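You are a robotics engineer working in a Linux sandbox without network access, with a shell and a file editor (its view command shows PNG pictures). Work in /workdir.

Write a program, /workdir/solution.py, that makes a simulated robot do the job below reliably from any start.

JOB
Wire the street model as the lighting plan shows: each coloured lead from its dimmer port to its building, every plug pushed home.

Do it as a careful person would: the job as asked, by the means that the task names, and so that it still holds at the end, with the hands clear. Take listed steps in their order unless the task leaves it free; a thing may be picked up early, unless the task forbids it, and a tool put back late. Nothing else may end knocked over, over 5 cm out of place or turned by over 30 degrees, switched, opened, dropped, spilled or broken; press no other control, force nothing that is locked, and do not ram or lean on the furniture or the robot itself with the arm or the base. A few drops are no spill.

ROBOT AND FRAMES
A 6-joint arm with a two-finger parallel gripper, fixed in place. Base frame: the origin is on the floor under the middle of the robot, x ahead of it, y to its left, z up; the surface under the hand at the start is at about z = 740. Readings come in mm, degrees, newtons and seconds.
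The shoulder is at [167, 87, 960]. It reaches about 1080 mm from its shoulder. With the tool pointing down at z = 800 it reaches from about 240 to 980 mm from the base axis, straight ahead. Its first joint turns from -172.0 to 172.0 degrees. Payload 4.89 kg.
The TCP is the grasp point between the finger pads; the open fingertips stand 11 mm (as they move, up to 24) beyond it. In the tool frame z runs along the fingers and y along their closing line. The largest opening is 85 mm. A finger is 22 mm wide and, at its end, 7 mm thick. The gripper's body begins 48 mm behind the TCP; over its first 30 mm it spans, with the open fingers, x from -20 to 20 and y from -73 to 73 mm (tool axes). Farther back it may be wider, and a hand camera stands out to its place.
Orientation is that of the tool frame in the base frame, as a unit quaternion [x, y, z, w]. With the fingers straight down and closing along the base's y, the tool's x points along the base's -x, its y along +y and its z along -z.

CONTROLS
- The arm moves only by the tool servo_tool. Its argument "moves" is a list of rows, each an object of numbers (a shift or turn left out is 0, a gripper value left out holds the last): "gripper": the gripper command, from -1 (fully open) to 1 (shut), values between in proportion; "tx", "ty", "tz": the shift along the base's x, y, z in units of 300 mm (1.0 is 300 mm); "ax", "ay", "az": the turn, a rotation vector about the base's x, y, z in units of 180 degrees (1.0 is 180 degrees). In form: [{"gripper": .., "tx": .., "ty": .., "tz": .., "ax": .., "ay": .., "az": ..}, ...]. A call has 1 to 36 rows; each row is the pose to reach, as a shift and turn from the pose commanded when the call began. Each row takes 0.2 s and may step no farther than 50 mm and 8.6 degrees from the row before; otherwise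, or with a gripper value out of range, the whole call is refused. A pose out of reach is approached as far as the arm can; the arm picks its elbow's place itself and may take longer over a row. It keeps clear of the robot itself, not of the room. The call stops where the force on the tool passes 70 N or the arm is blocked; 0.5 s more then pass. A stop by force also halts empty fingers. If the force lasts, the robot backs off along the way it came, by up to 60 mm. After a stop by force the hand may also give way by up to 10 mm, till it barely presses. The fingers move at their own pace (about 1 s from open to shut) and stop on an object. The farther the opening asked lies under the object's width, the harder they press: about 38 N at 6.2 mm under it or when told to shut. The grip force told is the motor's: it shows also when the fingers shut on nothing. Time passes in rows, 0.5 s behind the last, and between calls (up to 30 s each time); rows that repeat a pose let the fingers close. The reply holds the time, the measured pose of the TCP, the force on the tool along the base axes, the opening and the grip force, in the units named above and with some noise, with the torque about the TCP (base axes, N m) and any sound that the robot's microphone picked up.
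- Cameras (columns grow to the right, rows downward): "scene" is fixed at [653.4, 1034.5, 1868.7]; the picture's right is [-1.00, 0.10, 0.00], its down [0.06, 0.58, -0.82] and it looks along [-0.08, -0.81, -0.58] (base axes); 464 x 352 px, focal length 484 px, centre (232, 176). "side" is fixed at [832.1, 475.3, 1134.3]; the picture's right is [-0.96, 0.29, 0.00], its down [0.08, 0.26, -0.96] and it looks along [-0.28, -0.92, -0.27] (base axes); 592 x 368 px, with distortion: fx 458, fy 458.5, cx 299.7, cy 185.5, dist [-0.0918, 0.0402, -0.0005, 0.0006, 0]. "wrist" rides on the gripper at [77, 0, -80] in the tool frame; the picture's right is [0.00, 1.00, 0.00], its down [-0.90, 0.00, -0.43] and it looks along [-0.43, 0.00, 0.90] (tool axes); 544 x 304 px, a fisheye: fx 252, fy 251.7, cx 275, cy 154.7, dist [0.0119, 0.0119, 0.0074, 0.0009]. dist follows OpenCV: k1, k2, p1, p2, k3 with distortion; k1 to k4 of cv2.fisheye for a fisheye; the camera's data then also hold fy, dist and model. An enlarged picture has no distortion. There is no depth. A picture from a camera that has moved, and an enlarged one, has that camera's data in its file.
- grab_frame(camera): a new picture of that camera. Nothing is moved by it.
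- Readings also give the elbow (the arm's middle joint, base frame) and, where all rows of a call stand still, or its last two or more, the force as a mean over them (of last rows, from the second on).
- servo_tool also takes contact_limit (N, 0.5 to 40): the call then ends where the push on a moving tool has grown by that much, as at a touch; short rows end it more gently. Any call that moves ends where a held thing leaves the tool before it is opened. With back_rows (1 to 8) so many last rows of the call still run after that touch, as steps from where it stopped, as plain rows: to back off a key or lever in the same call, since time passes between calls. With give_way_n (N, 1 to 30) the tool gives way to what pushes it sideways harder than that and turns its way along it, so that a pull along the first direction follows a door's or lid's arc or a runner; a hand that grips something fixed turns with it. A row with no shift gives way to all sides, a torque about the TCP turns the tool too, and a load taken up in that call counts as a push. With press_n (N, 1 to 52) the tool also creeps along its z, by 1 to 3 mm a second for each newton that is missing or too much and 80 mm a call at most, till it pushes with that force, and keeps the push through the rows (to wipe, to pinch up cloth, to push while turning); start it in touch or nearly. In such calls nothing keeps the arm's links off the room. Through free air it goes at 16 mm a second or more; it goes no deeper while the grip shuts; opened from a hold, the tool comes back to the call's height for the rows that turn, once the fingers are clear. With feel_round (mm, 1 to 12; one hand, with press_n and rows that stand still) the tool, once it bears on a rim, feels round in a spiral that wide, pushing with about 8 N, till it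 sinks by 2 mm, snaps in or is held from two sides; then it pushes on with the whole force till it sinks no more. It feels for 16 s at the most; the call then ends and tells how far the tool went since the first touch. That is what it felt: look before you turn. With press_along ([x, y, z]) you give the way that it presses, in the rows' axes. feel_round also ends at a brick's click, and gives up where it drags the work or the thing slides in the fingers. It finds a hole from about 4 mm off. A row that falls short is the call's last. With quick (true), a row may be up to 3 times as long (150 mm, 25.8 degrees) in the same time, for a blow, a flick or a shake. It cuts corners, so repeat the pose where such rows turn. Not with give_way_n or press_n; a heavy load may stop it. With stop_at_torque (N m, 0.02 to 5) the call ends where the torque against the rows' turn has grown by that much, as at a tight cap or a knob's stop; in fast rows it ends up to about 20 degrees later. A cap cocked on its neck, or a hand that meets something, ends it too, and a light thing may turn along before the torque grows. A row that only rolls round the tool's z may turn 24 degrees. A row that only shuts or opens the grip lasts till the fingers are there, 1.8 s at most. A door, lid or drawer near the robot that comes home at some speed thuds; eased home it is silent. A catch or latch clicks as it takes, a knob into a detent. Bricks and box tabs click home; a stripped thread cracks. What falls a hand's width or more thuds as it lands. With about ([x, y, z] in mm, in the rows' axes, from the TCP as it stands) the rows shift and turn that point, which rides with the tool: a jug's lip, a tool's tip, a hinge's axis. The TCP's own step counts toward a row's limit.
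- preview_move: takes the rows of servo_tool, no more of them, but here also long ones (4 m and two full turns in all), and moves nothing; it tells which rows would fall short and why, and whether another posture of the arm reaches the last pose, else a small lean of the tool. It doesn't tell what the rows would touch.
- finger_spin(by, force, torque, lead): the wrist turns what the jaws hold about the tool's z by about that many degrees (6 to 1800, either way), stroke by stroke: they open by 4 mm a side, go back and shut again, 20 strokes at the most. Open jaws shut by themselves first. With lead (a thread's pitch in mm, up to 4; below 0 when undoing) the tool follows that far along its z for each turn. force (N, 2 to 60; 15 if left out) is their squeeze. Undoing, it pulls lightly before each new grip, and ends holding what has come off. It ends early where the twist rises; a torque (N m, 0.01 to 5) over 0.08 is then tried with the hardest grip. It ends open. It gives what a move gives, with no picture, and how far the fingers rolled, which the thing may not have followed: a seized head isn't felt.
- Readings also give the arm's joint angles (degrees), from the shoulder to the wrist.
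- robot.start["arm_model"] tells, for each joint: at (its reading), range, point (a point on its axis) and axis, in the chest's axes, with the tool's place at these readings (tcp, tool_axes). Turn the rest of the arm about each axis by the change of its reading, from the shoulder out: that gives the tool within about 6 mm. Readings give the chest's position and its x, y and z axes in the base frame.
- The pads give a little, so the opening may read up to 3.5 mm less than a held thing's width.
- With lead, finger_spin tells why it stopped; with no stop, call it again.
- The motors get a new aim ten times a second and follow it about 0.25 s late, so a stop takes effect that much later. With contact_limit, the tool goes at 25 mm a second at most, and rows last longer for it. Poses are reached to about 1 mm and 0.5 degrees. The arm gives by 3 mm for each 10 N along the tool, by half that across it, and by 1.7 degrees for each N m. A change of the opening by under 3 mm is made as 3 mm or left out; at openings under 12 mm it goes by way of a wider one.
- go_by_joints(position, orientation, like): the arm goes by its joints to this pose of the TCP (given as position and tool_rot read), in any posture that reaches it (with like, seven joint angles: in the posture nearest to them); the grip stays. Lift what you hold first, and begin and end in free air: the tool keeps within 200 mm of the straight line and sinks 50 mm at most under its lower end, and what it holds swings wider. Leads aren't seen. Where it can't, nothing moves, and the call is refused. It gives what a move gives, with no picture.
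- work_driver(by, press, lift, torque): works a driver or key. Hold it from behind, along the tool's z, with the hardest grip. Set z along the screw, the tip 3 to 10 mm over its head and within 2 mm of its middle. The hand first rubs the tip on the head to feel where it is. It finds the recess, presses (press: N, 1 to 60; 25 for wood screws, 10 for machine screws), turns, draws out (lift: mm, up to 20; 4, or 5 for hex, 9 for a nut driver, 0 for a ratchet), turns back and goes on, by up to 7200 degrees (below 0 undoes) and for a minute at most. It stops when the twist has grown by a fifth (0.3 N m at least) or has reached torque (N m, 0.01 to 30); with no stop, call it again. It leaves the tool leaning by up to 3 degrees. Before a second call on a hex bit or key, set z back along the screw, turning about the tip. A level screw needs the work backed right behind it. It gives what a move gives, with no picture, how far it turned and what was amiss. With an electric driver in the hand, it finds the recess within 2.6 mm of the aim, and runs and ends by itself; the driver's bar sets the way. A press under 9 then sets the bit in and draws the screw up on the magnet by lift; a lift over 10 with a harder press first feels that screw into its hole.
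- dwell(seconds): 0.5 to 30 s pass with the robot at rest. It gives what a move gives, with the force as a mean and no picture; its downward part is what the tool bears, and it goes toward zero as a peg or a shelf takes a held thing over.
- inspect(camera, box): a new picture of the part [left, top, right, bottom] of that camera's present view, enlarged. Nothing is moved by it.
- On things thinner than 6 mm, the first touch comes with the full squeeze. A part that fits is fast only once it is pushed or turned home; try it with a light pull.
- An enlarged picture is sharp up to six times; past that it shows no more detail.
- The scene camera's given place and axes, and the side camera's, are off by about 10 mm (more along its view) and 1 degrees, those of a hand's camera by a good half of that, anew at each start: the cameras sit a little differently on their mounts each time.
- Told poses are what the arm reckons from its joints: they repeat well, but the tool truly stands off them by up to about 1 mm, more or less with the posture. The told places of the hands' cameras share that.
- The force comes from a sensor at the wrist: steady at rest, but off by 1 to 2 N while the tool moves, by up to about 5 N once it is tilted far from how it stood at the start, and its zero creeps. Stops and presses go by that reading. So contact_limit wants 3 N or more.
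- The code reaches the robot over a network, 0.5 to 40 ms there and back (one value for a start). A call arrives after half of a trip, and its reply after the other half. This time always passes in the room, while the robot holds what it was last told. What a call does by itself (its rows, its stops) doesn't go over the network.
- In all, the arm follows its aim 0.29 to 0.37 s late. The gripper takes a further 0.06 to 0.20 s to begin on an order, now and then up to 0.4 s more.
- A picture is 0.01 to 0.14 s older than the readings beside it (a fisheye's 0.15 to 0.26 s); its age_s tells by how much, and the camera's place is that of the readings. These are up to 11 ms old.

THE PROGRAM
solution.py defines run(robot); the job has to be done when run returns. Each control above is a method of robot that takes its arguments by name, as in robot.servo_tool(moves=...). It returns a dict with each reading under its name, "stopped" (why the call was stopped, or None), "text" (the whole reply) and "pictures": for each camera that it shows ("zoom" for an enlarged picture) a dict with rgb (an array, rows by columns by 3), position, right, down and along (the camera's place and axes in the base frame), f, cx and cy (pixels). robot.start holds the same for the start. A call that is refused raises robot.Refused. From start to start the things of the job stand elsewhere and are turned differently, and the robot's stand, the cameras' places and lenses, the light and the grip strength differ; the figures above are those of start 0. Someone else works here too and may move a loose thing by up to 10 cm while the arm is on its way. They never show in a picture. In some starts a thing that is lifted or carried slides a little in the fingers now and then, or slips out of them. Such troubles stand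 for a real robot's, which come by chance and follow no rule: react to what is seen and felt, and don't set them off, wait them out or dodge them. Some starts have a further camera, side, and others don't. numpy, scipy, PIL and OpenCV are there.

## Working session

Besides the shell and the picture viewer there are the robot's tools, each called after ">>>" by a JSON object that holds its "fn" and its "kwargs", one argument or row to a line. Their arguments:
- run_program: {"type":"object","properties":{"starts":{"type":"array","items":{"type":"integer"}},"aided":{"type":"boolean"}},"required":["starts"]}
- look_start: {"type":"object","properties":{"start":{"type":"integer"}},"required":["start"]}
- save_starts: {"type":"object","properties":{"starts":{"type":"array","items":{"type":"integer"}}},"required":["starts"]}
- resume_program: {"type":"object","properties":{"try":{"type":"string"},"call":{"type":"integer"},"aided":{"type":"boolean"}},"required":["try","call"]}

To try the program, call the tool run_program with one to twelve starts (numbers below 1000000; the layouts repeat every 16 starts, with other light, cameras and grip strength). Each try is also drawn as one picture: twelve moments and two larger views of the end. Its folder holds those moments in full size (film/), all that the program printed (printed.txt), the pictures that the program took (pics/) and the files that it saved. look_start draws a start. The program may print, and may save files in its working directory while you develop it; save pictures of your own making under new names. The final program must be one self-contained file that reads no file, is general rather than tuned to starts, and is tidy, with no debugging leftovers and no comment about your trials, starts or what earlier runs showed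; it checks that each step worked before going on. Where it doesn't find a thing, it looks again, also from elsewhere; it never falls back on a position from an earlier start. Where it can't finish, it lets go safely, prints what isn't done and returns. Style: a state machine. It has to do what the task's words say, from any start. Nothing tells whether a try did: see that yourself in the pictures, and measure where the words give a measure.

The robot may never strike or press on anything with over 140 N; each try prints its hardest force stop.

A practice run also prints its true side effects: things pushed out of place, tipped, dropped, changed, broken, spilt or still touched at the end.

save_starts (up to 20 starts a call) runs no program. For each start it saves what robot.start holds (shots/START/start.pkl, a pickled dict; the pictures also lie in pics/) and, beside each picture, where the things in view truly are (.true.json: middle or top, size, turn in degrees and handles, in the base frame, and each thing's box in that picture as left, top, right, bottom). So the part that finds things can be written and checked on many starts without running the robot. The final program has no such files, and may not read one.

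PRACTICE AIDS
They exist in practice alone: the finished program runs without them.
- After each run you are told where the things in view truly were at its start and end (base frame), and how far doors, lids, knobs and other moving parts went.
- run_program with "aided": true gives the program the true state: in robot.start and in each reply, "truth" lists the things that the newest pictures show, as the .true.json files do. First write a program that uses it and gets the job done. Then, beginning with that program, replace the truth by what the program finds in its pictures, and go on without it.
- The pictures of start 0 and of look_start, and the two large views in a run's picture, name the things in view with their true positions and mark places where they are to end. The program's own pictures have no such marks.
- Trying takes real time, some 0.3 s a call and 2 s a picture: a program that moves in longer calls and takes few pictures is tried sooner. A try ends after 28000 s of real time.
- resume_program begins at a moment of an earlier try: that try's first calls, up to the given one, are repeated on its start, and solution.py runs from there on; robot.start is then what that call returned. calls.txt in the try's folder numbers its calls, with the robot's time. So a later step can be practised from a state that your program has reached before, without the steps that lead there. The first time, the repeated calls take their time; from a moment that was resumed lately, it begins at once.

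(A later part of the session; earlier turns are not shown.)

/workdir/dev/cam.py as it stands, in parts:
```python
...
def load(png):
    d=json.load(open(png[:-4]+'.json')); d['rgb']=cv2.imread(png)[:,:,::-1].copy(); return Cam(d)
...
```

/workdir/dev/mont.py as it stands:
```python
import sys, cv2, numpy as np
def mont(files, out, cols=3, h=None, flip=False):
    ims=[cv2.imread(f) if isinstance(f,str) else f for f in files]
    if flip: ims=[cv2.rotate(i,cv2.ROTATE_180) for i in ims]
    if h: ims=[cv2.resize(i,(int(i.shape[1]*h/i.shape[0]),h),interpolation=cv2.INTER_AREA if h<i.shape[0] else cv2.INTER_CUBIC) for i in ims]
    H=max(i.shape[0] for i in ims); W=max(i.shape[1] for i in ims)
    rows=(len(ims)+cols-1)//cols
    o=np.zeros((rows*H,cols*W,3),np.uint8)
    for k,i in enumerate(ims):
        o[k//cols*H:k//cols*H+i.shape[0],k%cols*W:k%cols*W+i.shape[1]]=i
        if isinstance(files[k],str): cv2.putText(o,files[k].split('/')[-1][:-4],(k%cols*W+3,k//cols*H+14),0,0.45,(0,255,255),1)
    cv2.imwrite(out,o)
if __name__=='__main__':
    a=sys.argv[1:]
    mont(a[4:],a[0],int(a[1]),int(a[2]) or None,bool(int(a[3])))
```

View /workdir/v/m.png

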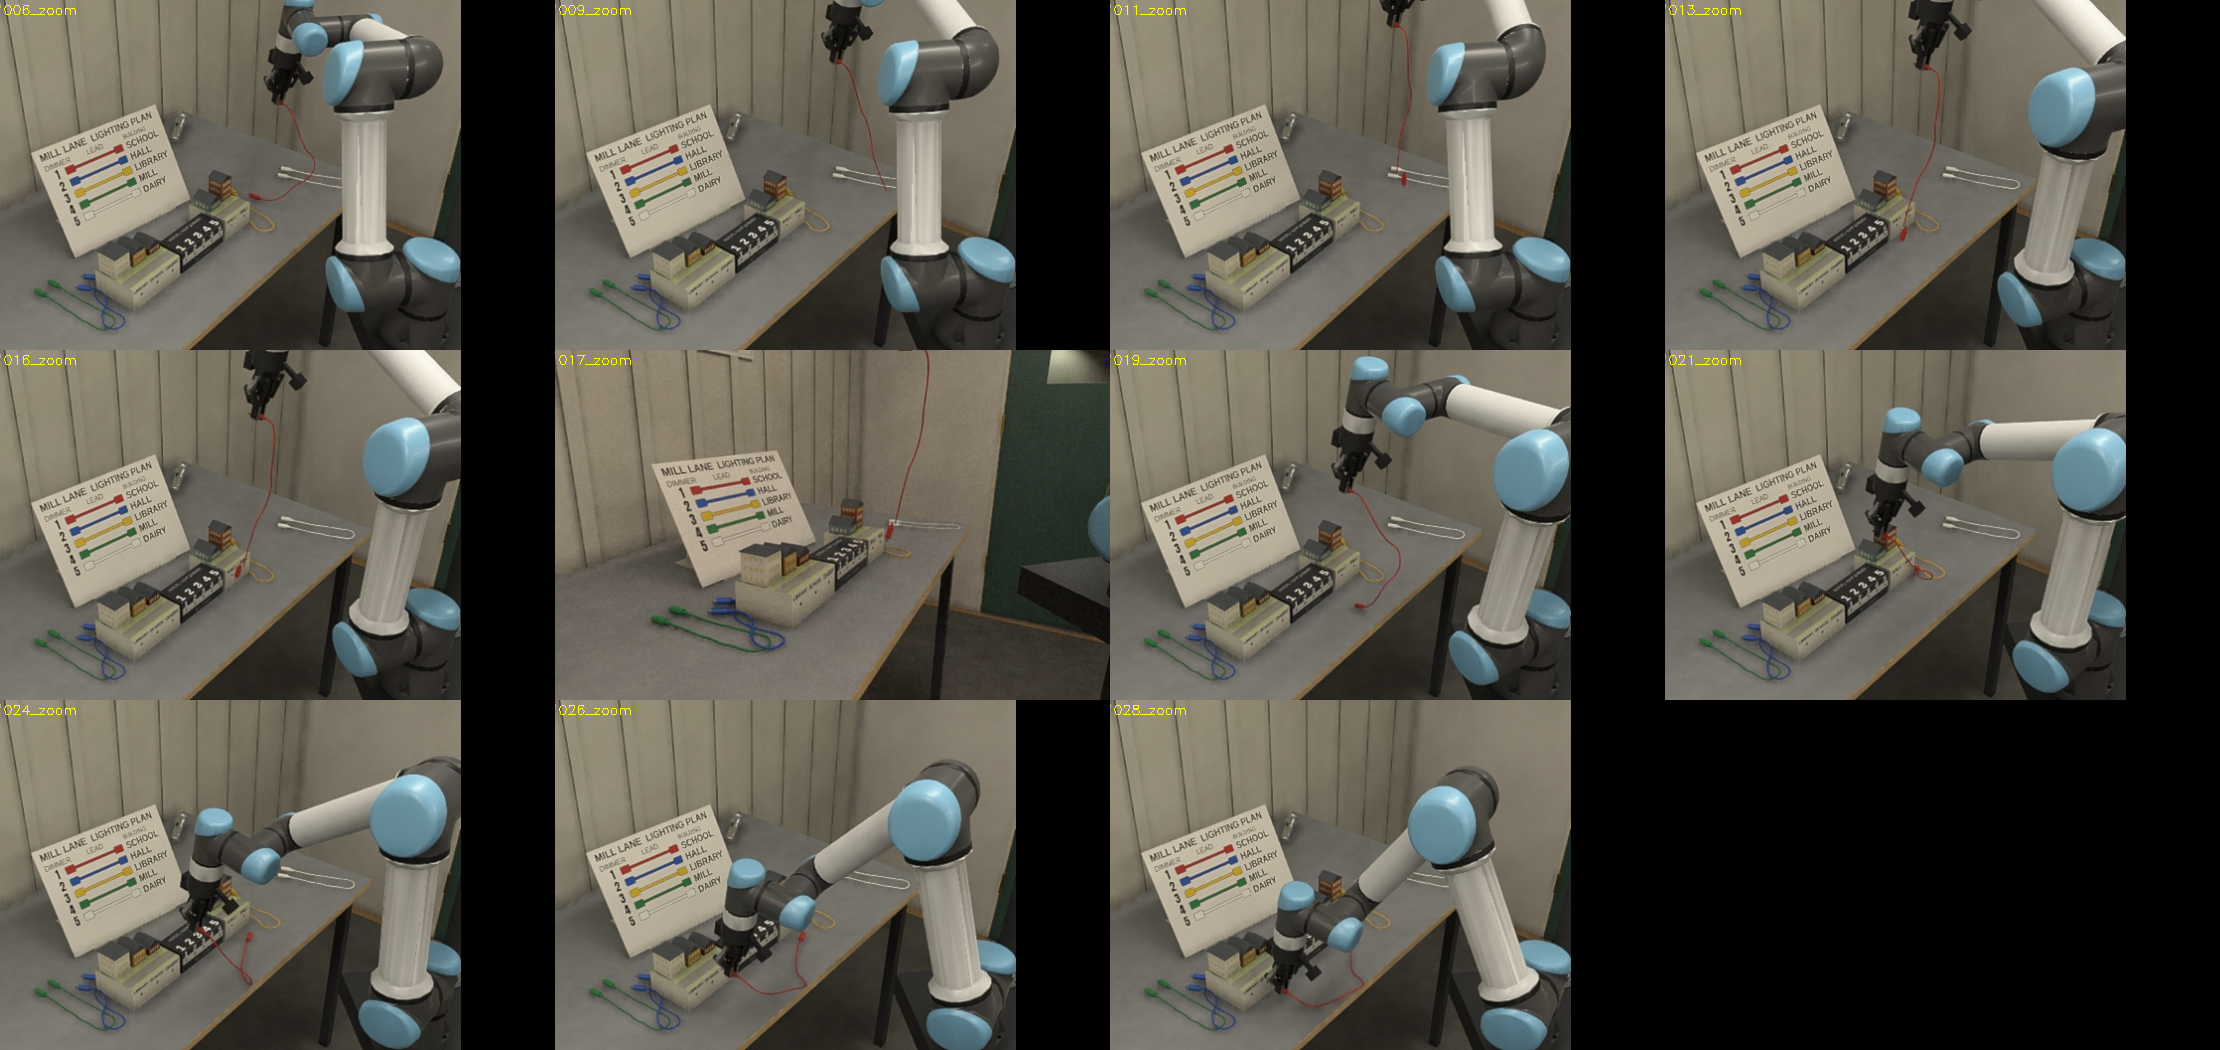

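```bash
cd /workdir; cat > dev/p0_head.py <<'EOF'
"""Wires the street model as its lighting plan shows.

The program is a state machine (class Job). Everything is measured with the wrist camera:
the model's sockets, which also calibrate the camera, the plan, and the leads.

Lengths are in mm, angles in degrees. Most work is done in the model's frame: the origin is
on the table under the dimmer's middle port, x points into the sockets, y to the left, z up.
"""
import copy
import itertools
import math
from dataclasses import dataclass

import cv2
import numpy as np
from scipy import ndimage
from scipy.optimize import least_squares, linear_sum_assignment
from scipy.spatial.transform import Rotation

# The street model.
TABLE_Z = 740.0
SOCKET_Y = np.array([243.0, 185.0, 127.0, 72.0, 36.0, 0.0, -36.0, -72.0, -127.0, -185.0])
SOCKET_Z = 37.7
PORTS = (3, 4, 5, 6, 7)
BUILDINGS = (0, 1, 2, 8, 9)
DIMMER_TOP = 68.0
MODEL_BOXES = (((0, 98, 0), (130, 272, 67)), ((0, -90, 0), (90, 90, 69)),
               ((0, -215, 0), (130, -98, 67)), ((60, 102, 60), (126, 272, 135)),
               ((60, -155, 60), (126, -100, 120)), ((60, -210, 60), (126, -160, 150)))

# The leads. A plug's place is the middle of its body; its axis points to the pin.
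COLOURS = ("red", "blue", "yellow", "green", "white")
PLUG_R = 7.0
BODY = 15.0
PIN = 24.5
BOOT = 25.0
CORD_R = 2.0
CORD_LENGTH = 430.0

UP = np.array([0.0, 0.0, 1.0])


def unit(v):
    return v / (np.linalg.norm(v, axis=-1, keepdims=True) + 1e-12)


def heading(yaw):
    return np.array([math.cos(math.radians(yaw)), math.sin(math.radians(yaw)), 0.0])


def yaw_of(v):
    return math.degrees(math.atan2(v[1], v[0]))


def wrap(angle):
    return (angle + 180.0) % 360.0 - 180.0


def turn(axis, angle):
    return Rotation.from_euler(axis, angle, degrees=True).as_matrix()


def tool_axes(yaw, pitch):
    """Fingers down and leaning forward by pitch, the camera behind them, facing along yaw."""
    return turn("z", yaw) @ turn("y", -pitch) @ np.diag([-1.0, 1.0, -1.0])


def disc(radius):
    n = 2 * int(round(radius)) + 1
    return cv2.getStructuringElement(cv2.MORPH_ELLIPSE, (n, n))


class Frame:
    """An upright frame, given in the robot's base frame."""

    def __init__(self, origin, yaw):
        self.origin = np.array(origin, float)
        self.yaw = float(yaw)
        self.axes = turn("z", yaw)

    def to_base(self, points):
        return np.asarray(points, float) @ self.axes.T + self.origin

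    def from_base(self, points):
        return (np.asarray(points, float) - self.origin) @ self.axes


class View:
    """A picture with its camera."""

    def __init__(self, data):
        self.rgb = np.ascontiguousarray(data["rgb"])
        self.place = np.array(data["position"], float)
        self.axes = Rotation.from_matrix([data["right"], data["down"], data["along"]]).as_matrix()
        self.focal = np.array([data["f"], data.get("fy", data["f"])], float)
        self.centre = np.array([data["cx"], data["cy"]], float)
        self.fisheye = np.array(data["dist"], float) if data.get("model") == "fisheye" else None
        self.size = np.array(self.rgb.shape[1::-1])

    def corrected(self, mount):
        """The same picture from a camera that sits off its told place by mount (shift, turn)."""
        view = copy.copy(self)
        view.place = self.place + mount[:3] @ self.axes
        view.axes = Rotation.from_rotvec(mount[3:], degrees=True).as_matrix().T @ self.axes
        return view

    def seen_in(self, frame):
        view = copy.copy(self)
        view.place = frame.from_base(self.place)
        view.axes = self.axes @ frame.axes
        return view

    def project(self, points):
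        q = (np.asarray(points, float) - self.place) @ self.axes.T
        if self.fisheye is None:
            flat = q[..., :2] / np.maximum(q[..., 2:], 1e-3)
        else:
            radius = np.hypot(q[..., 0], q[..., 1]) + 1e-9
            angle = np.arctan2(radius, q[..., 2])
            bent = angle * np.polyval([*self.fisheye[::-1], 1.0], angle ** 2)
            flat = q[..., :2] * (bent / radius)[..., None]
        return self.centre + self.focal * flat

    def ray(self, pixels):
        """Directions through pixels of an enlarged (undistorted) picture."""
        flat = (np.asarray(pixels, float) - self.centre) / self.focal
        return unit(np.concatenate([flat, np.ones_like(flat[..., :1])], -1) @ self.axes)

    def shows(self, points, margin=2):
        pixels = self.project(points)
        return np.all((pixels > margin) & (pixels < self.size - margin), axis=-1)

    def sample(self, points, image=None):
        return sample(self.rgb if image is None else image, self.project(points))


def sample(image, pixels):
    pixels = np.clip(pixels - 0.5, -1e4, 1e4).astype(np.float32)
    return cv2.remap(image, pixels[..., 0], pixels[..., 1], cv2.INTER_LINEAR,
                     borderMode=cv2.BORDER_REPLICATE)


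def plane(corner, across, down, columns, rows):
    """The points of a grid: picture columns step by across, rows by down."""
    return (np.asarray(corner, float) + np.arange(columns)[None, :, None] * np.asarray(across)
            + np.arange(rows)[:, None, None] * np.asarray(down))
EOF
cat > dev/p1_model.py <<'EOF'


# ---------------------------------------------------------------- finding the model

def dimmer_template(yaw, step, half):
    """The dimmer's top between the two streets, as seen from above: brightness and weight."""
    grid = plane((-half * step, -half * step, 0), (step, 0, 0), (0, step, 0),
                 2 * half + 1, 2 * half + 1) @ turn("z", yaw)
    x, y = grid[..., 0] + 30.0, grid[..., 1]
    numerals = (abs(x - 19) < 12) & (abs((y + 18) % 36 - 18) < 7) & (abs(y) < 85)
    bright = np.where(abs(y) > 98, 1.0, np.where(numerals, 0.8, 0.0))
    inside = (x > 2) & (x < np.where(abs(y) < 88, 76, 56)) & (abs(y) < 130)
    return cv2.GaussianBlur(bright.astype(np.float32), (0, 0), 0.8), inside.astype(np.float32)


def find_dimmer(view, reach=1100.0, step=4.0):
    """The model's rough frame from a picture taken from above, and how well it fits (0 to 1)."""
    count = int(2 * reach / step)
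    grid = plane((-reach, -reach, TABLE_Z + DIMMER_TOP), (step, 0, 0), (0, step, 0), count, count)
    grey = cv2.GaussianBlur(view.rgb.mean(2).astype(np.float32), (0, 0), 0.6)
    top = view.sample(grid, grey) * view.shows(grid)
    half = int(140 / step)

    def match(yaw):
        bright, weight = dimmer_template(yaw, step, half)
        weight /= weight.sum()
        bright = bright - (bright * weight).sum()
        mean = cv2.filter2D(top, -1, weight)
        spread = cv2.filter2D(top * top, -1, weight) - mean * mean
        score = (cv2.filter2D(top, -1, bright * weight)
                 / np.sqrt((np.maximum(spread, 0) + 60.0) * (bright * bright * weight).sum()))
        facing_robot = grid[..., :2] @ heading(yaw)[:2] > 200
        row, column = np.unravel_index(np.argmax(score * facing_robot), score.shape)
        return score[row, column] * facing_robot[row, column], yaw, grid[row, column]

    rough = max(map(match, range(-180, 180, 6)), key=lambda m: m[0])[1]
    score, yaw, point = max(map(match, range(rough - 5, rough + 6)), key=lambda m: m[0])
    return Frame(point - 30.0 * heading(yaw) - DIMMER_TOP * UP, yaw), float(score)


def socket_places():
    return np.stack([np.zeros(len(SOCKET_Y)), SOCKET_Y, np.full(len(SOCKET_Y), SOCKET_Z)], 1)


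def find_hole(view, guess, span):
    """The middle of a socket's dark hole on the model's front within span of guess, or None."""
    step, half = 0.25, 26
    count = 2 * (half + int(span / step)) + 1
    corner = guess + np.array([0.0, 1.0, 1.0]) * step * (count // 2)
    grid = plane(corner, (0, -step, 0), (0, 0, -step), count, count)
    if not view.shows(guess, 10):
        return None
    grey = view.sample(grid).mean(2).astype(np.float32)
    rows, columns = np.mgrid[-half:half + 1, -half:half + 1]
    radius = np.hypot(rows, columns) * step
    scores = cv2.matchTemplate(grey, (radius > 3.2).astype(np.float32), cv2.TM_CCOEFF_NORMED)
    _, score, _, (left, top) = cv2.minMaxLoc(scores)
    patch = grey[top:top + 2 * half + 1, left:left + 2 * half + 1]
    light, dark = np.median(patch[(radius > 5) & (radius < 6.5)]), np.median(patch[radius < 2])
    if score < 0.85 or dark > 0.6 * light:
        return None
    weight = np.clip((light - patch) / (light - dark) - 0.15, 0, 0.7) * (radius < 5)
    return (grid[top:top + 2 * half + 1, left:left + 2 * half + 1]
            * weight[..., None]).sum((0, 1)) / weight.sum()


def fit_model(sightings, frame):
    """Fits the model's frame and the camera's mount to (told view, socket, pixel) sightings.

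    Returns both, and the median misfit in pixels.
    """
    views = {id(view): view for view, _, _ in sightings}
    sockets = socket_places()

    def misfit(x):
        seen = {key: view.corrected(x[4:]).project(Frame(x[:3], x[3]).to_base(sockets))
                for key, view in views.items()}
        errors = [seen[id(view)][socket] - pixel for view, socket, pixel in sightings]
        prior = np.r_[(x[2] - TABLE_Z) / 10.0, x[4:7] / 20.0, x[7:] / 2.0]
        return np.concatenate(errors + [prior])

    fit = least_squares(misfit, np.r_[frame.origin, frame.yaw, np.zeros(6)], loss="soft_l1",
                        f_scale=0.5)
    errors = np.linalg.norm(fit.fun[:2 * len(sightings)].reshape(-1, 2), axis=1)
    return Frame(fit.x[:3], fit.x[3]), fit.x[4:], float(np.median(errors))
EOF
cat > dev/lib.py <<'EOF'
import glob, os, json, pickle, sys
_d=os.path.dirname(os.path.abspath(__file__))
for _f in sorted(glob.glob(_d+'/p[0-9]*_*.py')): exec(compile(open(_f).read(),_f,'exec'))
np.set_printoptions(precision=1,suppress=True,linewidth=160)
def loadview(png):
    d=json.load(open(png[:-4]+'.json')); d['rgb']=cv2.imread(png)[:,:,::-1].copy(); return View(d)
from mont import mont
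EOF
cat > /tmp/t.py <<'EOF'
import sys,time; sys.path.insert(0,'dev')
from lib import *
for s in range(12):
    out=[]
    for k in ['o0','o1']:
        v=View(pickle.load(open(f'runs/005_start{s}/{k}.pkl','rb'))['pictures']['wrist'])
        t=time.time(); f,sc=find_dimmer(v); out.append(f'{f.origin[:2]} {f.yaw} {sc:.2f}')
    P={}
    for c in ['scene','wrist','side']:
        for x in json.load(open(f'shots/{s}/pics/000_{c}.true.json'))['things']:
            if 'plug' in x['name']: P[(x['name'][0],tuple(x['centre']))]=x
    print(s,out,round(time.time()-t,1),' '.join(f"{k[0]}({f.from_base(k[1])[0]:.0f},{f.from_base(k[1])[1]:.0f})" for k in sorted(P)))
EOF
python3 /tmp/t.py
```

```text
0 ['[ 819. -962.] -88.0 0.87', '[ 486.8 -390.8] -45.0 0.88'] 2.1 b(175,255) b(153,294) g(227,331) g(225,375) r(37,-379) r(47,-337) w(71,-519) w(56,-477) y(129,-304) y(147,-264)
1 ['[ 630.8 -398.8] -45.0 0.86', '[ 630.8 -394.8] -45.0 0.85'] 2.2 b(65,305) b(55,348) g(119,433) g(115,477) r(211,-387) r(188,-350) w(12,-454) w(33,-416) y(-6,-268) y(17,-231)
2 ['[ 595.2 -282.4] -46.0 0.82', '[ 594.8 -278.8] -45.0 0.83'] 2.1 b(65,282) b(87,320) g(229,375) g(236,418) r(75,-395) r(80,-351) w(101,-487) w(92,-444) y(180,-274) y(173,-231)
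3 ['[ 546.8 -458.8] -45.0 0.89', '[ 554.8 -462.8] -45.0 0.88'] 2.2 b(136,300) b(150,342) g(89,414) g(63,452) r(261,-264) w(162,-480) w(181,-440) y(82,-301) y(103,-262)
4 ['[  950. -1100.] 0.0 0.85', '[ 494.8 -390.8] -45.0 0.86'] 2.1 b(46,315) b(72,351) g(166,317) g(144,356) r(215,-388) r(198,-345) w(159,-492) w(198,-451) y(33,-303) y(38,-260)
5 ['[ 490.8 -390.8] -45.0 0.86', '[  590. -1100.] 0.0 0.82'] 2.2 b(191,822) b(210,862) g(301,825) r(-193,266) r(-164,298) w(-333,281) w(-311,319) y(-203,430) y(-166,453)
6 ['[ 570.4 -459.2] -44.0 0.84', '[ 570.8 -462.8] -45.0 0.84'] 2.2 b(133,303) b(124,346) g(56,443) g(38,484) r(-1,-396) r(11,-354) w(159,-487) w(175,-446) y(130,-314) y(118,-272)
7 ['[ 630.8 -394.8] -45.0 0.87', '[ 622.8 -398.8] -45.0 0.87'] 2.2 b(222,312) g(166,386) g(140,423) r(212,-374) r(202,-332) w(110,-446) w(92,-406) y(135,-285) y(158,-247)
8 ['[ 587.2 -426.4] -46.0 0.87', '[ 590.8 -426.8] -45.0 0.85'] 2.2 b(84,291) b(96,333) g(198,291) g(200,335) r(222,-366) r(235,-324) w(11,-479) w(17,-435) y(174,-209)
9 ['[  688.5 -1070. ] -91.0 0.84', '[ 662.8 -342.8] -45.0 0.86'] 2.2 b(224,309) b(201,346) g(128,397) g(125,442) r(65,-386) r(77,-345) w(208,-472) w(212,-429) y(117,-303) y(116,-260)
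10 ['[  954. -1100.] 0.0 0.85', '[ 598.8 -354.8] -45.0 0.85'] 2.2 b(58,298) b(60,337) g(129,399) g(128,438) r(248,-243) w(159,-480) w(142,-439) y(68,-307) y(54,-264)
11 ['[ 908.8 -748.2] -68.0 0.85', '[ 490.8 -390.8] -45.0 0.87'] 2.2 b(113,304) b(89,340) g(161,441) g(166,484) r(209,-361) r(208,-317) w(34,-514) w(39,-470) y(103,-305) y(105,-266)
```

```bash
cd /workdir; python3 - <<'EOF'
s=open('dev/p1_model.py').read()
a=s.index('def dimmer_template'); b=s.index('def socket_places')
s=s[:a]+'''def correlation(image, pattern, region):
    """How well pattern fits image at each pixel (-1 to 1), compared over region only."""
    weight = region.astype(np.float32) / region.sum()
    pattern = pattern - (pattern * weight).sum()
    mean = cv2.filter2D(image, -1, weight)
    spread = np.maximum(cv2.filter2D(image * image, -1, weight) - mean * mean, 0) + 60.0
    return (cv2.filter2D(image, -1, pattern * weight)
            / np.sqrt(spread * (pattern * pattern * weight).sum()))


def find_dimmer(view, reach=1100.0, step=4.0):
    """The model's rough frame from a picture taken from above, and how well it fits (0 to 1).

    It looks for the dimmer's dark top between the two light streets, with its five numerals.
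    """
    count, half, behind_front = int(2 * reach / step), int(140 / step), 30.0
    grid = plane((-reach, -reach, TABLE_Z + DIMMER_TOP), (step, 0, 0), (0, step, 0), count, count)
    top = view.sample(grid, view.rgb.mean(2).astype(np.float32))
    usable = view.shows(grid, 25) & (unit(grid - view.place)[..., 2] < -0.55)

    def match(yaw):
        local = plane((-half * step, -half * step, 0), (step, 0, 0), (0, step, 0),
                      2 * half + 1, 2 * half + 1) @ turn("z", yaw)
        x, y = local[..., 0] + behind_front, local[..., 1]
        numerals = (abs(x - 19) < 12) & (abs((y + 18) % 36 - 18) < 7) & (abs(y) < 85)
        pattern = np.where(abs(y) > 98, 1.0, 0.8 * numerals).astype(np.float32)
        pattern = cv2.GaussianBlur(pattern, (0, 0), 0.8)
        whole = (x > 2) & (x < np.where(abs(y) < 88, 76, 56)) & (abs(y) < 130)
        strip = (x > 4) & (x < 48) & (abs(y) < 86)
        score = np.minimum(correlation(top, pattern, whole), correlation(top, pattern, strip))
        score *= usable & (grid @ heading(yaw) > 200)
        best = np.unravel_index(np.argmax(score), score.shape)
        return score[best], yaw, grid[best]

    rough = max(map(match, range(-180, 180, 6)), key=lambda m: m[0])[1]
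    score, yaw, point = max(map(match, range(rough - 5, rough + 6)), key=lambda m: m[0])
    return Frame(point - behind_front * heading(yaw) - DIMMER_TOP * UP, yaw), float(score)


'''+s[b:]
open('dev/p1_model.py','w').write(s)
EOF
sed -i "s/,' '.join(f\"{k\[0\]}.*$/)/" /tmp/t.py; python3 /tmp/t.py
```

```text
0 ['[ 486.8 -390.8] -45.0 0.80', '[ 486.8 -394.8] -45.0 0.80'] 4.4
1 ['[ 630.8 -398.8] -45.0 0.83', '[ 630.8 -394.8] -45.0 0.83'] 4.3
2 ['[ 595.2 -282.4] -46.0 0.79', '[ 599.2 -282.4] -46.0 0.79'] 4.4
3 ['[ 550.8 -458.8] -45.0 0.87', '[ 554.8 -462.8] -45.0 0.86'] 4.6
4 ['[ 495.2 -398.4] -46.0 0.81', '[ 494.8 -390.8] -45.0 0.82'] 4.3
5 ['[ 490.8 -390.8] -45.0 0.81', '[ 482.8 -390.8] -45.0 0.79'] 4.5
6 ['[ 574.4 -463.2] -44.0 0.81', '[ 570.8 -462.8] -45.0 0.81'] 4.5
7 ['[ 630.8 -394.8] -45.0 0.85', '[ 622.8 -398.8] -45.0 0.84'] 4.3
8 ['[ 590.4 -427.2] -44.0 0.84', '[ 590.4 -427.2] -44.0 0.82'] 4.3
9 ['[ 662.8 -342.8] -45.0 0.83', '[ 667.2 -346.4] -46.0 0.81'] 4.4
10 ['[ 598.4 -355.2] -44.0 0.78', '[ 598.8 -354.8] -45.0 0.77'] 4.4
11 ['[ 494.8 -386.8] -45.0 0.82', '[ 490.8 -390.8] -45.0 0.85'] 4.4
```

```bash
cd /workdir; cat > dev/p5_arm.py <<'EOF'


# ---------------------------------------------------------------- the arm

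TIP = 23.5
CAMERA_AT = np.array([77.0, 0.0, -80.0 - TIP])
CLEAR_SIGHT = 16.0


@dataclass(frozen=True)
class Pose:
    """The point between the shut fingertips, and how the hand faces and leans."""
    point: np.ndarray
    yaw: float
    pitch: float

    @property
    def axes(self):
        return tool_axes(self.yaw, self.pitch)

    @property
    def vector(self):
        return np.r_[self.point, self.yaw, self.pitch]

    def shifted(self, by):
        return Pose(self.point + by, self.yaw, self.pitch)

    def at_height(self, z):
        return self.shifted((z - self.point[2]) * UP)


def sight_pose(target, distance, yaw, tilt):
    """The pose that sees target from a distance, looking along yaw and tilt off the vertical."""
    sight = heading(yaw) * math.sin(math.radians(tilt)) - UP * math.cos(math.radians(tilt))
    pitch = tilt - CLEAR_SIGHT
    return Pose(target - distance * sight - tool_axes(yaw, pitch) @ CAMERA_AT, yaw, pitch)


class Arm:
    """Moves the hand and takes pictures, all in the frame that it is given."""

    def __init__(self, robot):
        self.robot = robot
        self.frame = Frame((0.0, 0.0, TABLE_Z), 0.0)
        self.mount = np.zeros(6)
        self.reading = robot.start
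        self.aim_tcp, self.aim_axes = self.measured_tool()
        model = robot.start["arm_model"]
        points = np.array(model["point"], float)
        sideways = np.array(model["axis"][1], float)
        flat = points - np.outer(points @ sideways, sideways)
        self.shoulder = np.array(robot.start["chest position"], float) + points[0]
        self.side_offset = float((points[5] - points[0]) @ sideways)
        self.span = np.linalg.norm(flat[3] - flat[1]) + np.linalg.norm(flat[4] - flat[3])
        self.wrist_link = np.linalg.norm(flat[5] - flat[4])
        self.hand_length = np.linalg.norm(model["tcp"] - flat[5] - (points[5] @ sideways) * sideways)
        start = robot.start["pictures"]["wrist"]
        self.wrist_lens = View(start)

    def measured_tool(self):
        return (np.array(self.reading["position"], float),
                Rotation.from_quat(self.reading["tool_rot"]).as_matrix())

    def as_pose(self, tcp, axes):
        point = self.frame.from_base(tcp + TIP * axes[:, 2])
        axes = self.frame.axes.T @ axes
        yaw = self.unwound(point, yaw_of(axes[:, 1]) - 90.0)
        return Pose(point, yaw, math.degrees(math.atan2(axes[:, 2] @ heading(yaw), -axes[2, 2])))

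    def as_tool(self, pose):
        axes = self.frame.axes @ pose.axes
        return self.frame.to_base(pose.point) - TIP * axes[:, 2], axes

    @property
    def pose(self):
        """The pose that was last asked for."""
        return self.as_pose(self.aim_tcp, self.aim_axes)

    @property
    def measured(self):
        return self.as_pose(*self.measured_tool())

    @property
    def gap(self):
        return self.reading["finger_gap"]

    @property
    def force(self):
        return np.array(self.reading.get("mean force", self.reading["wrist_force"])) @ self.frame.axes

    def outward(self, point):
        """The yaw of the arm's plane when the hand is at point."""
        reach = self.frame.to_base(point) - self.shoulder
        lean = math.asin(min(self.side_offset / max(np.hypot(*reach[:2]), 1.0), 1.0))
        return yaw_of(reach) - math.degrees(lean) - self.frame.yaw

    def unwound(self, point, yaw):
        """The same yaw, counted as the last joint has it."""
        return self.outward(point) + wrap(yaw - self.outward(point))

    def reaches(self, pose, spare=12.0):
        tcp, axes = self.as_tool(pose)
        wrist = tcp - self.hand_length * axes[:, 2]
        outward = self.outward(self.frame.from_base(wrist))
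        sideways = heading(outward + self.frame.yaw + 90.0)
        link = unit(np.cross(axes[:, 2], sideways))
        stretch = np.linalg.norm(wrist - self.side_offset * sideways - self.wrist_link * link
                                 - self.shoulder)
        return (230.0 < stretch < self.span - spare and np.hypot(*tcp[:2]) > 300.0
                and abs(wrap(pose.yaw - outward)) < 162.0)

    def call(self, control, **arguments):
        self.reading = getattr(self.robot, control)(**arguments)
        return self.reading

    def move(self, *poses, speed=200.0, opening=None, rest=1, **options):
        """Goes smoothly through poses. Returns why it stopped early, or None."""
        knots = np.array([self.pose.vector] + [
            Pose(p.point, self.unwound(p.point, p.yaw), p.pitch).vector for p in poses])
        steps = np.diff(knots, axis=0)
        times = np.maximum(np.linalg.norm(steps[:, :3], axis=1) / speed,
                           np.hypot(steps[:, 3], steps[:, 4]) / 36.0) + 1e-6
        stamps = np.r_[0.0, np.cumsum(times)]
        calls = math.ceil(stamps[-1] / 5.4)
        for part in range(calls):
            duration = stamps[-1] / calls
            count, ease = math.ceil(duration / 0.2), min(5, math.ceil(duration / 0.2))
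            pace = np.convolve(np.ones(count), np.ones(ease))
            moments = (part + np.cumsum(pace) / pace.sum()) * duration
            path = np.stack([np.interp(moments, stamps, column) for column in knots.T], 1)
            path = [Pose(row[:3], row[3], row[4]) for row in path]
            path += path[-1:] * (rest if part == calls - 1 else 0)
            stopped = self.follow(path, opening, **options)
            if stopped:
                return stopped
        return None

    def follow(self, path, opening=None, **options):
        tools, rows = [self.as_tool(pose) for pose in path], []
        for tcp, axes in tools:
            shift = (tcp - self.aim_tcp) / 300.0
            twist = Rotation.from_matrix(axes @ self.aim_axes.T).as_rotvec() / math.pi
            rows.append(dict(zip(("tx", "ty", "tz", "ax", "ay", "az"), map(float, [*shift, *twist]))))
        if opening is not None:
            rows[0]["gripper"] = self.grip_command(opening)
        stopped = self.call("servo_tool", moves=rows, **options)["stopped"]
        self.aim_tcp, self.aim_axes = self.measured_tool() if stopped else tools[-1]
        return stopped

    @staticmethod
    def grip_command(opening):
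        return float(np.clip(1.0 - opening / 42.5, -1.0, 1.0))

    def grip(self, opening):
        self.call("servo_tool", moves=[{"gripper": self.grip_command(opening)}])
        return self.gap

    def told_view(self, box):
        return View(self.robot.inspect(camera="wrist", box=[int(round(b)) for b in box])["pictures"]["zoom"])

    def wide_view(self):
        return View(self.robot.grab_frame(camera="wrist")["pictures"]["wrist"])

    def lens(self):
        """The wrist camera's whole view as it stands, without a new picture."""
        tcp, axes = self.measured_tool()
        start_axes = Rotation.from_quat(self.robot.start["tool_rot"]).as_matrix()
        view = copy.copy(self.wrist_lens)
        view.place = tcp + axes @ start_axes.T @ (view.place - self.robot.start["position"])
        view.axes = view.axes @ start_axes @ axes.T
        return view.corrected(self.mount).seen_in(self.frame)

    def picture_of(self, points):
        """An enlarged picture that takes in these points."""
        lens = self.lens()
        pixels = lens.project(points).reshape(-1, 2)
        low = np.clip(pixels.min(0), 0, lens.size - 50)
        high = np.clip(pixels.max(0), low + 50, lens.size)
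        return self.told_view([*low, *high]).corrected(self.mount).seen_in(self.frame)
EOF
cat > dev/t_collect.py <<'EOF'


def run(robot):
    arm = Arm(robot)
    here = arm.pose
    az = yaw_of(here.point)
    print(arm.side_offset, arm.span, arm.wrist_link, arm.hand_length) if False else None
    arm.move(here.at_height(480), Pose(520 * heading(az) + 490 * UP, az, 0.0), rest=2)
    frame, score = find_dimmer(arm.wide_view())
    arm.frame = frame
    sightings = []
    for k, (y, yaw, tilt) in enumerate([(0, 0, 50), (0, 35, 50), (185, 0, 50), (185, -30, 30), (0, 0, 25), (0, -35, 50), (-155, 0, 50), (-155, 30, 30)]):
        pose = sight_pose(np.array([0, y, SOCKET_Z]), 220, yaw, tilt)
        pose = Pose(pose.point, pose.yaw, pose.pitch)
        if k == 0: arm.move(pose.at_height(400))
        st = arm.move(pose, rest=2)
        if st: print(st)
        told = arm.told_view([125, 4, 425, 304])
        view = told.corrected(arm.mount).seen_in(arm.frame)
        for j, place in enumerate(socket_places()):
            hole = find_hole(view, place, 13 if k < 2 else 7)
            if hole is not None:
                sightings.append((told, j, view.project(hole)))
        arm.frame, arm.mount, err = fit_model(sightings, arm.frame)
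    print(round(score, 2), len(sightings), arm.frame.origin.round(1), round(arm.frame.yaw, 2), arm.mount.round(2), round(err, 2))
    import pickle
    out = dict(frame=(arm.frame.origin, arm.frame.yaw), mount=arm.mount, views={})
    def keep(name, v): out['views'][name] = v.__dict__
    for k in (2, 6): keep(f'label{k}', sorted({id(s[0]): s[0] for s in sightings}.values(), key=lambda v: [id(s[0]) for s in sightings].index(id(v)))[k].corrected(arm.mount).seen_in(arm.frame))
    arm.move(arm.pose.at_height(300), sight_pose(np.array([290, 0, 140.]), 480, 0, 52), rest=2)
    keep('plan', arm.picture_of(np.array([[290, y, z] for y in (-290, 290) for z in (0, 280)])))
    for name, yc in (('left', 450), ('right', -420)):
        target = np.array([40.0, yc, 0])
        for tilt in range(15, 60, 5):
            pose = sight_pose(target, 540, 0, tilt)
            if arm.reaches(pose): break
        st = arm.move(pose, rest=2)
        print(name, tilt, pose.point.round(), st)
        for i, (x, y) in enumerate(itertools.product((-110, 190), (-130, 130))):
            keep(f'{name}{i}', arm.picture_of(np.array([[x + a, yc + y + b, 0] for a in (-165, 165) for b in (-145, 145)])))
        out[name] = arm.reading
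    out['truth'] = robot.grab_frame(camera='scene').get('truth')
    pickle.dump(out, open('data.pkl', 'wb'))
EOF
cat > dev/build.sh <<'EOF'
#!/bin/sh
# usage: build.sh [extra files]
cd /workdir; cat dev/p[0-9]*_*.py "$@" > solution.py; python3 -m py_compile solution.py && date
EOF
chmod +x dev/build.sh; dev/build.sh dev/t_collect.py; python3 - <<'EOF'
import sys; sys.path.insert(0,'/workdir/dev')
from lib import *
class R: start=pickle.load(open('/workdir/shots/0/start.pkl','rb'))
a=Arm(R); print(a.side_offset,a.span,a.wrist_link,a.hand_length,a.shoulder,a.pose,a.outward(a.pose.point))
print([r for r in range(200,1100,10) if a.reaches(Pose(np.array([r,0,60-23.5]),0,0),0)][::3])
EOF
```

```text
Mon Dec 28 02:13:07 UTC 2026
134.03595999999996 817.0794797577079 0.03197725618323439 261.9036845865288 [ 60.    0.1 960.1] Pose(point=array([ 418.6, -229.8,  262.3]), yaw=0.0, pitch=0.0) -51.004559478988114
[310, 340, 370, 400, 430, 460, 490, 520, 550, 580, 610, 640, 670, 700, 730, 760, 790, 820, 850, 880]
```

>>> {"fn": "run_program", "kwargs": {
  "starts": [9],
  "aided": true
}}

```text
start 9: the program ran to its end; ended at 51 s after 32 calls; force stops 0; side effects: none; picture: runs/009_start9/film.png
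truly, at the start (base frame, mm): red model lead middle [385.0, -545.0, 744.0]; red plug middle [473.0, -641.0, 747.0], turned -141.0 degrees; red plug middle [436.0, -662.0, 747.0], turned -147.0 degrees; blue model lead middle [938.0, -199.0, 743.0]; blue plug middle [1050.0, -240.0, 747.0], turned -103.0 degrees; blue plug middle [1040.0, -283.0, 747.0], turned -103.0 degrees; yellow model lead middle [449.0, -543.0, 743.0]; yellow plug middle [561.0, -609.0, 747.0], turned -128.0 degrees; yellow plug middle [531.0, -640.0, 747.0], turned -134.0 degrees; green model lead middle [955.0, -49.0, 743.0]; green plug middle [1064.0, -119.0, 747.0], turned -133.0 degrees; green plug middle [1034.0, -152.0, 747.0], turned -133.0 degrees; white model lead middle [413.0, -712.0, 743.0]; white plug middle [510.0, -796.0, 747.0], turned -141.0 degrees; white plug middle [476.0, -824.0, 747.0], turned -141.0 degrees
truly, at the end (base frame, mm): red model lead middle [385.0, -545.0, 744.0]; red plug middle [473.0, -641.0, 747.0], turned -141.0 degrees; red plug middle [436.0, -662.0, 747.0], turned -147.0 degrees; blue model lead middle [938.0, -199.0, 743.0]; blue plug middle [1050.0, -240.0, 747.0], turned -103.0 degrees; blue plug middle [1040.0, -283.0, 747.0], turned -103.0 degrees; yellow model lead middle [449.0, -543.0, 743.0]; yellow plug middle [561.0, -609.0, 747.0], turned -128.0 degrees; yellow plug middle [531.0, -640.0, 747.0], turned -134.0 degrees; green model lead middle [955.0, -49.0, 743.0]; green plug middle [1064.0, -119.0, 747.0], turned -133.0 degrees; green plug middle [1034.0, -152.0, 747.0], turned -133.0 degrees; white model lead middle [413.0, -712.0, 743.0]; white plug middle [510.0, -796.0, 747.0], turned -141.0 degrees; white plug middle [476.0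, -824.0, 747.0], turned -141.0 degrees
0.84 56 [ 664.8 -351.8  740.2] -44.88 [-6.92 -4.22 -2.35 -0.51  0.03 -0.  ] 0.29
left 45 [-224.  450.  329.] None
right 20 [ -61. -420.  410.] None
```

```bash
cd /workdir; python3 - <<'EOF'
s=open('dev/p5_arm.py').read()
a=s.index('        self.wrist_link ='); b=s.index('        start = robot.start["pictures"]')
s=s[:a]+'''        self.wrist_link, self.hand_length = abs(np.array(model["axis"])[5:] @ (model["tcp"] - points[5]))
'''+s[b:]
open('dev/p5_arm.py','w').write(s)
s=open('dev/t_collect.py').read()
s=s.replace("    import pickle\n","    import pickle\n    pickle.dump([(t.__dict__|{'rgb':None},j,p) for t,j,p in sightings],open('sight.pkl','wb'))\n").replace("    print(name, tilt, pose.point.round(), st)","    if st: print(name, tilt, pose.point.round(), st)")
open('dev/t_collect.py','w').write(s)
EOF
dev/build.sh dev/t_collect.py; python3 - <<'EOF'
import sys; sys.path.insert(0,'/workdir/dev')
from lib import *
class R: start=pickle.load(open('/workdir/shots/0/start.pkl','rb'))
a=Arm(R); print(a.wrist_link,a.hand_length,[r for r in range(200,1100,5) if a.reaches(Pose(np.array([r,0,60-23.5]),0,0),0)][-1])
d=pickle.load(open('/workdir/runs/009_start9/data.pkl','rb'))
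mont([v['rgb'][:,:,::-1] for v in d['views'].values()],'/workdir/v/m.png',4,400,True); print([(k,v['focal'][0],v['size']) for k,v in d['views'].items()])
EOF
```

```text
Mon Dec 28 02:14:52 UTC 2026
99.97781 242.07189999999997 980
[('label2', np.float64(352.6), array([544, 544])), ('label6', np.float64(352.6), array([544, 544])), ('plan', np.float64(369.1), array([544, 544])), ('left0', np.float64(541.2), array([544, 544])), ('left1', np.float64(539.0), array([544, 544])), ('left2', np.float64(971.5), array([544, 544])), ('left3', np.float64(980.2), array([544, 544])), ('right0', np.float64(746.5), array([544, 544])), ('right1', np.float64(745.0), array([544, 544])), ('right2', np.float64(977.6), array([544, 544])), ('right3', np.float64(975.9), array([544, 544]))]
```

View /workdir/v/m.png

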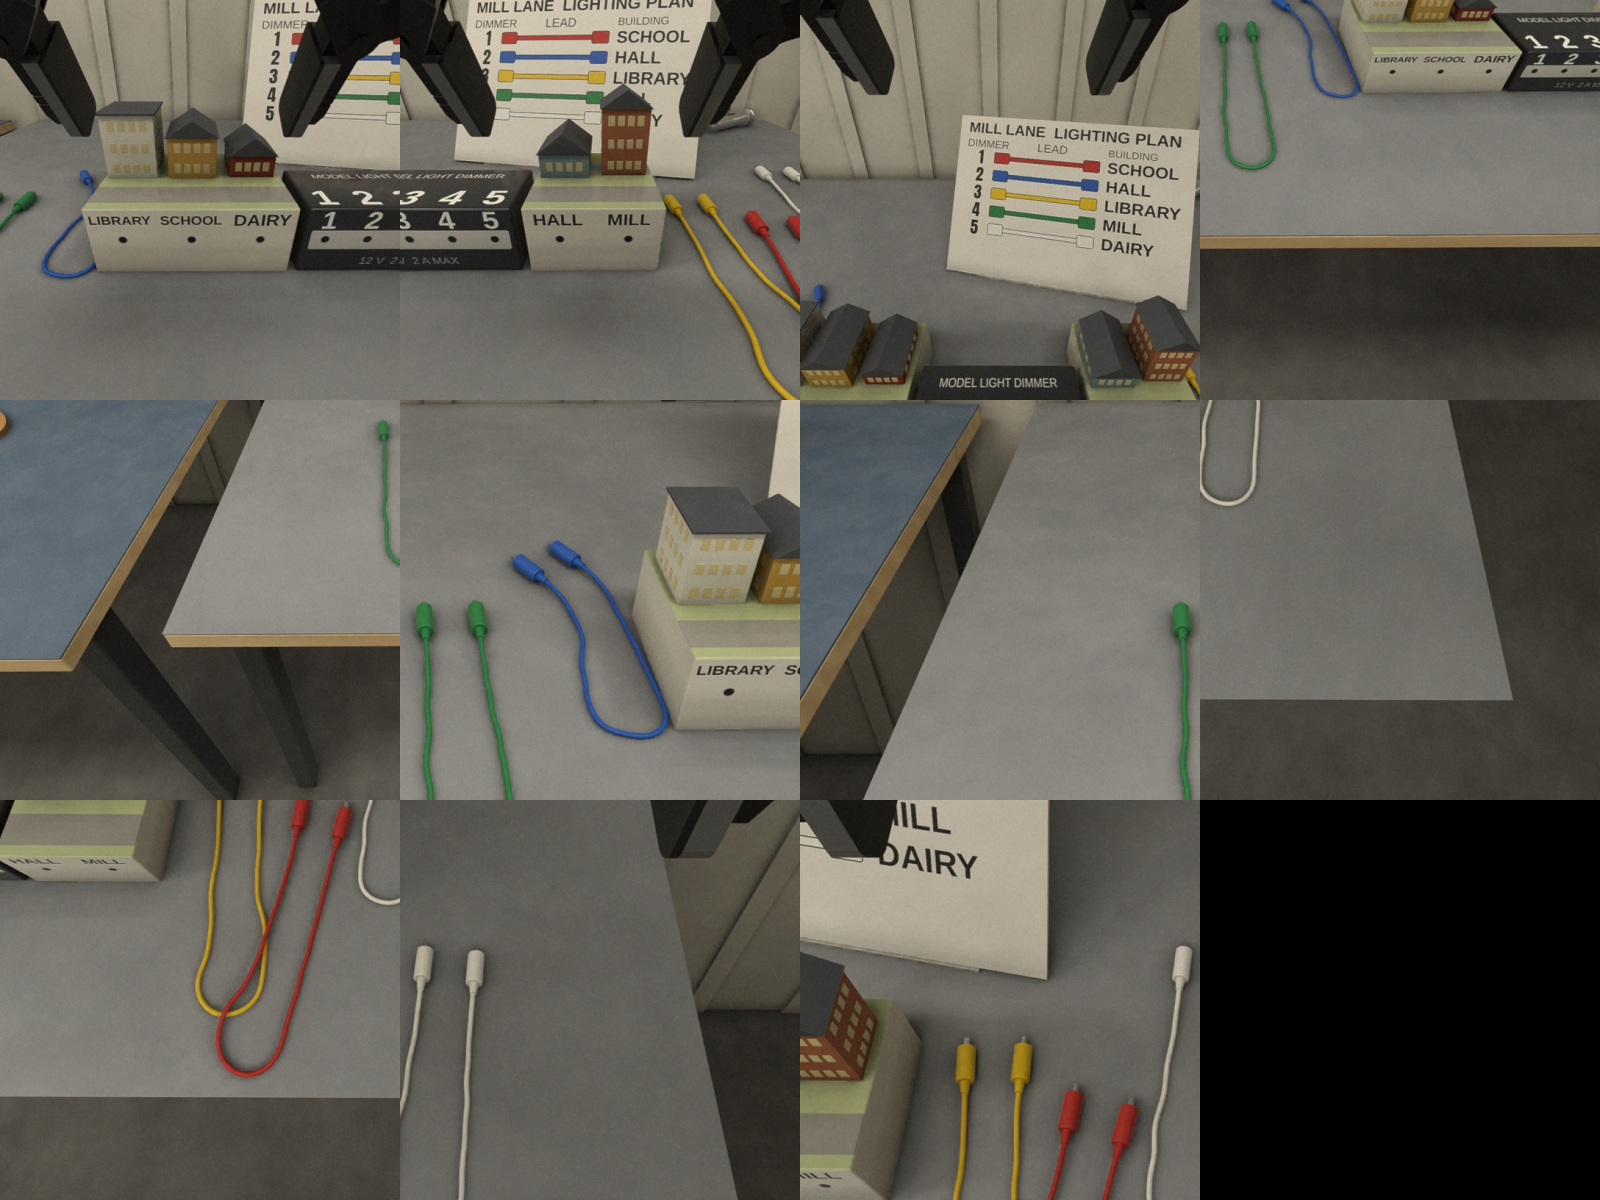

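```bash
cd /workdir; sed -i "s/for y in (-290, 290) for z/for y in (-340, 340) for z/; s/sight_pose(np.array(\[290, 0, 140.\]), 480, 0, 52)/sight_pose(np.array([310, 0, 160.]), 520, 0, 56)/" dev/t_collect.py; dev/build.sh dev/t_collect.py
```

```text
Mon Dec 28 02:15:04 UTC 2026
```

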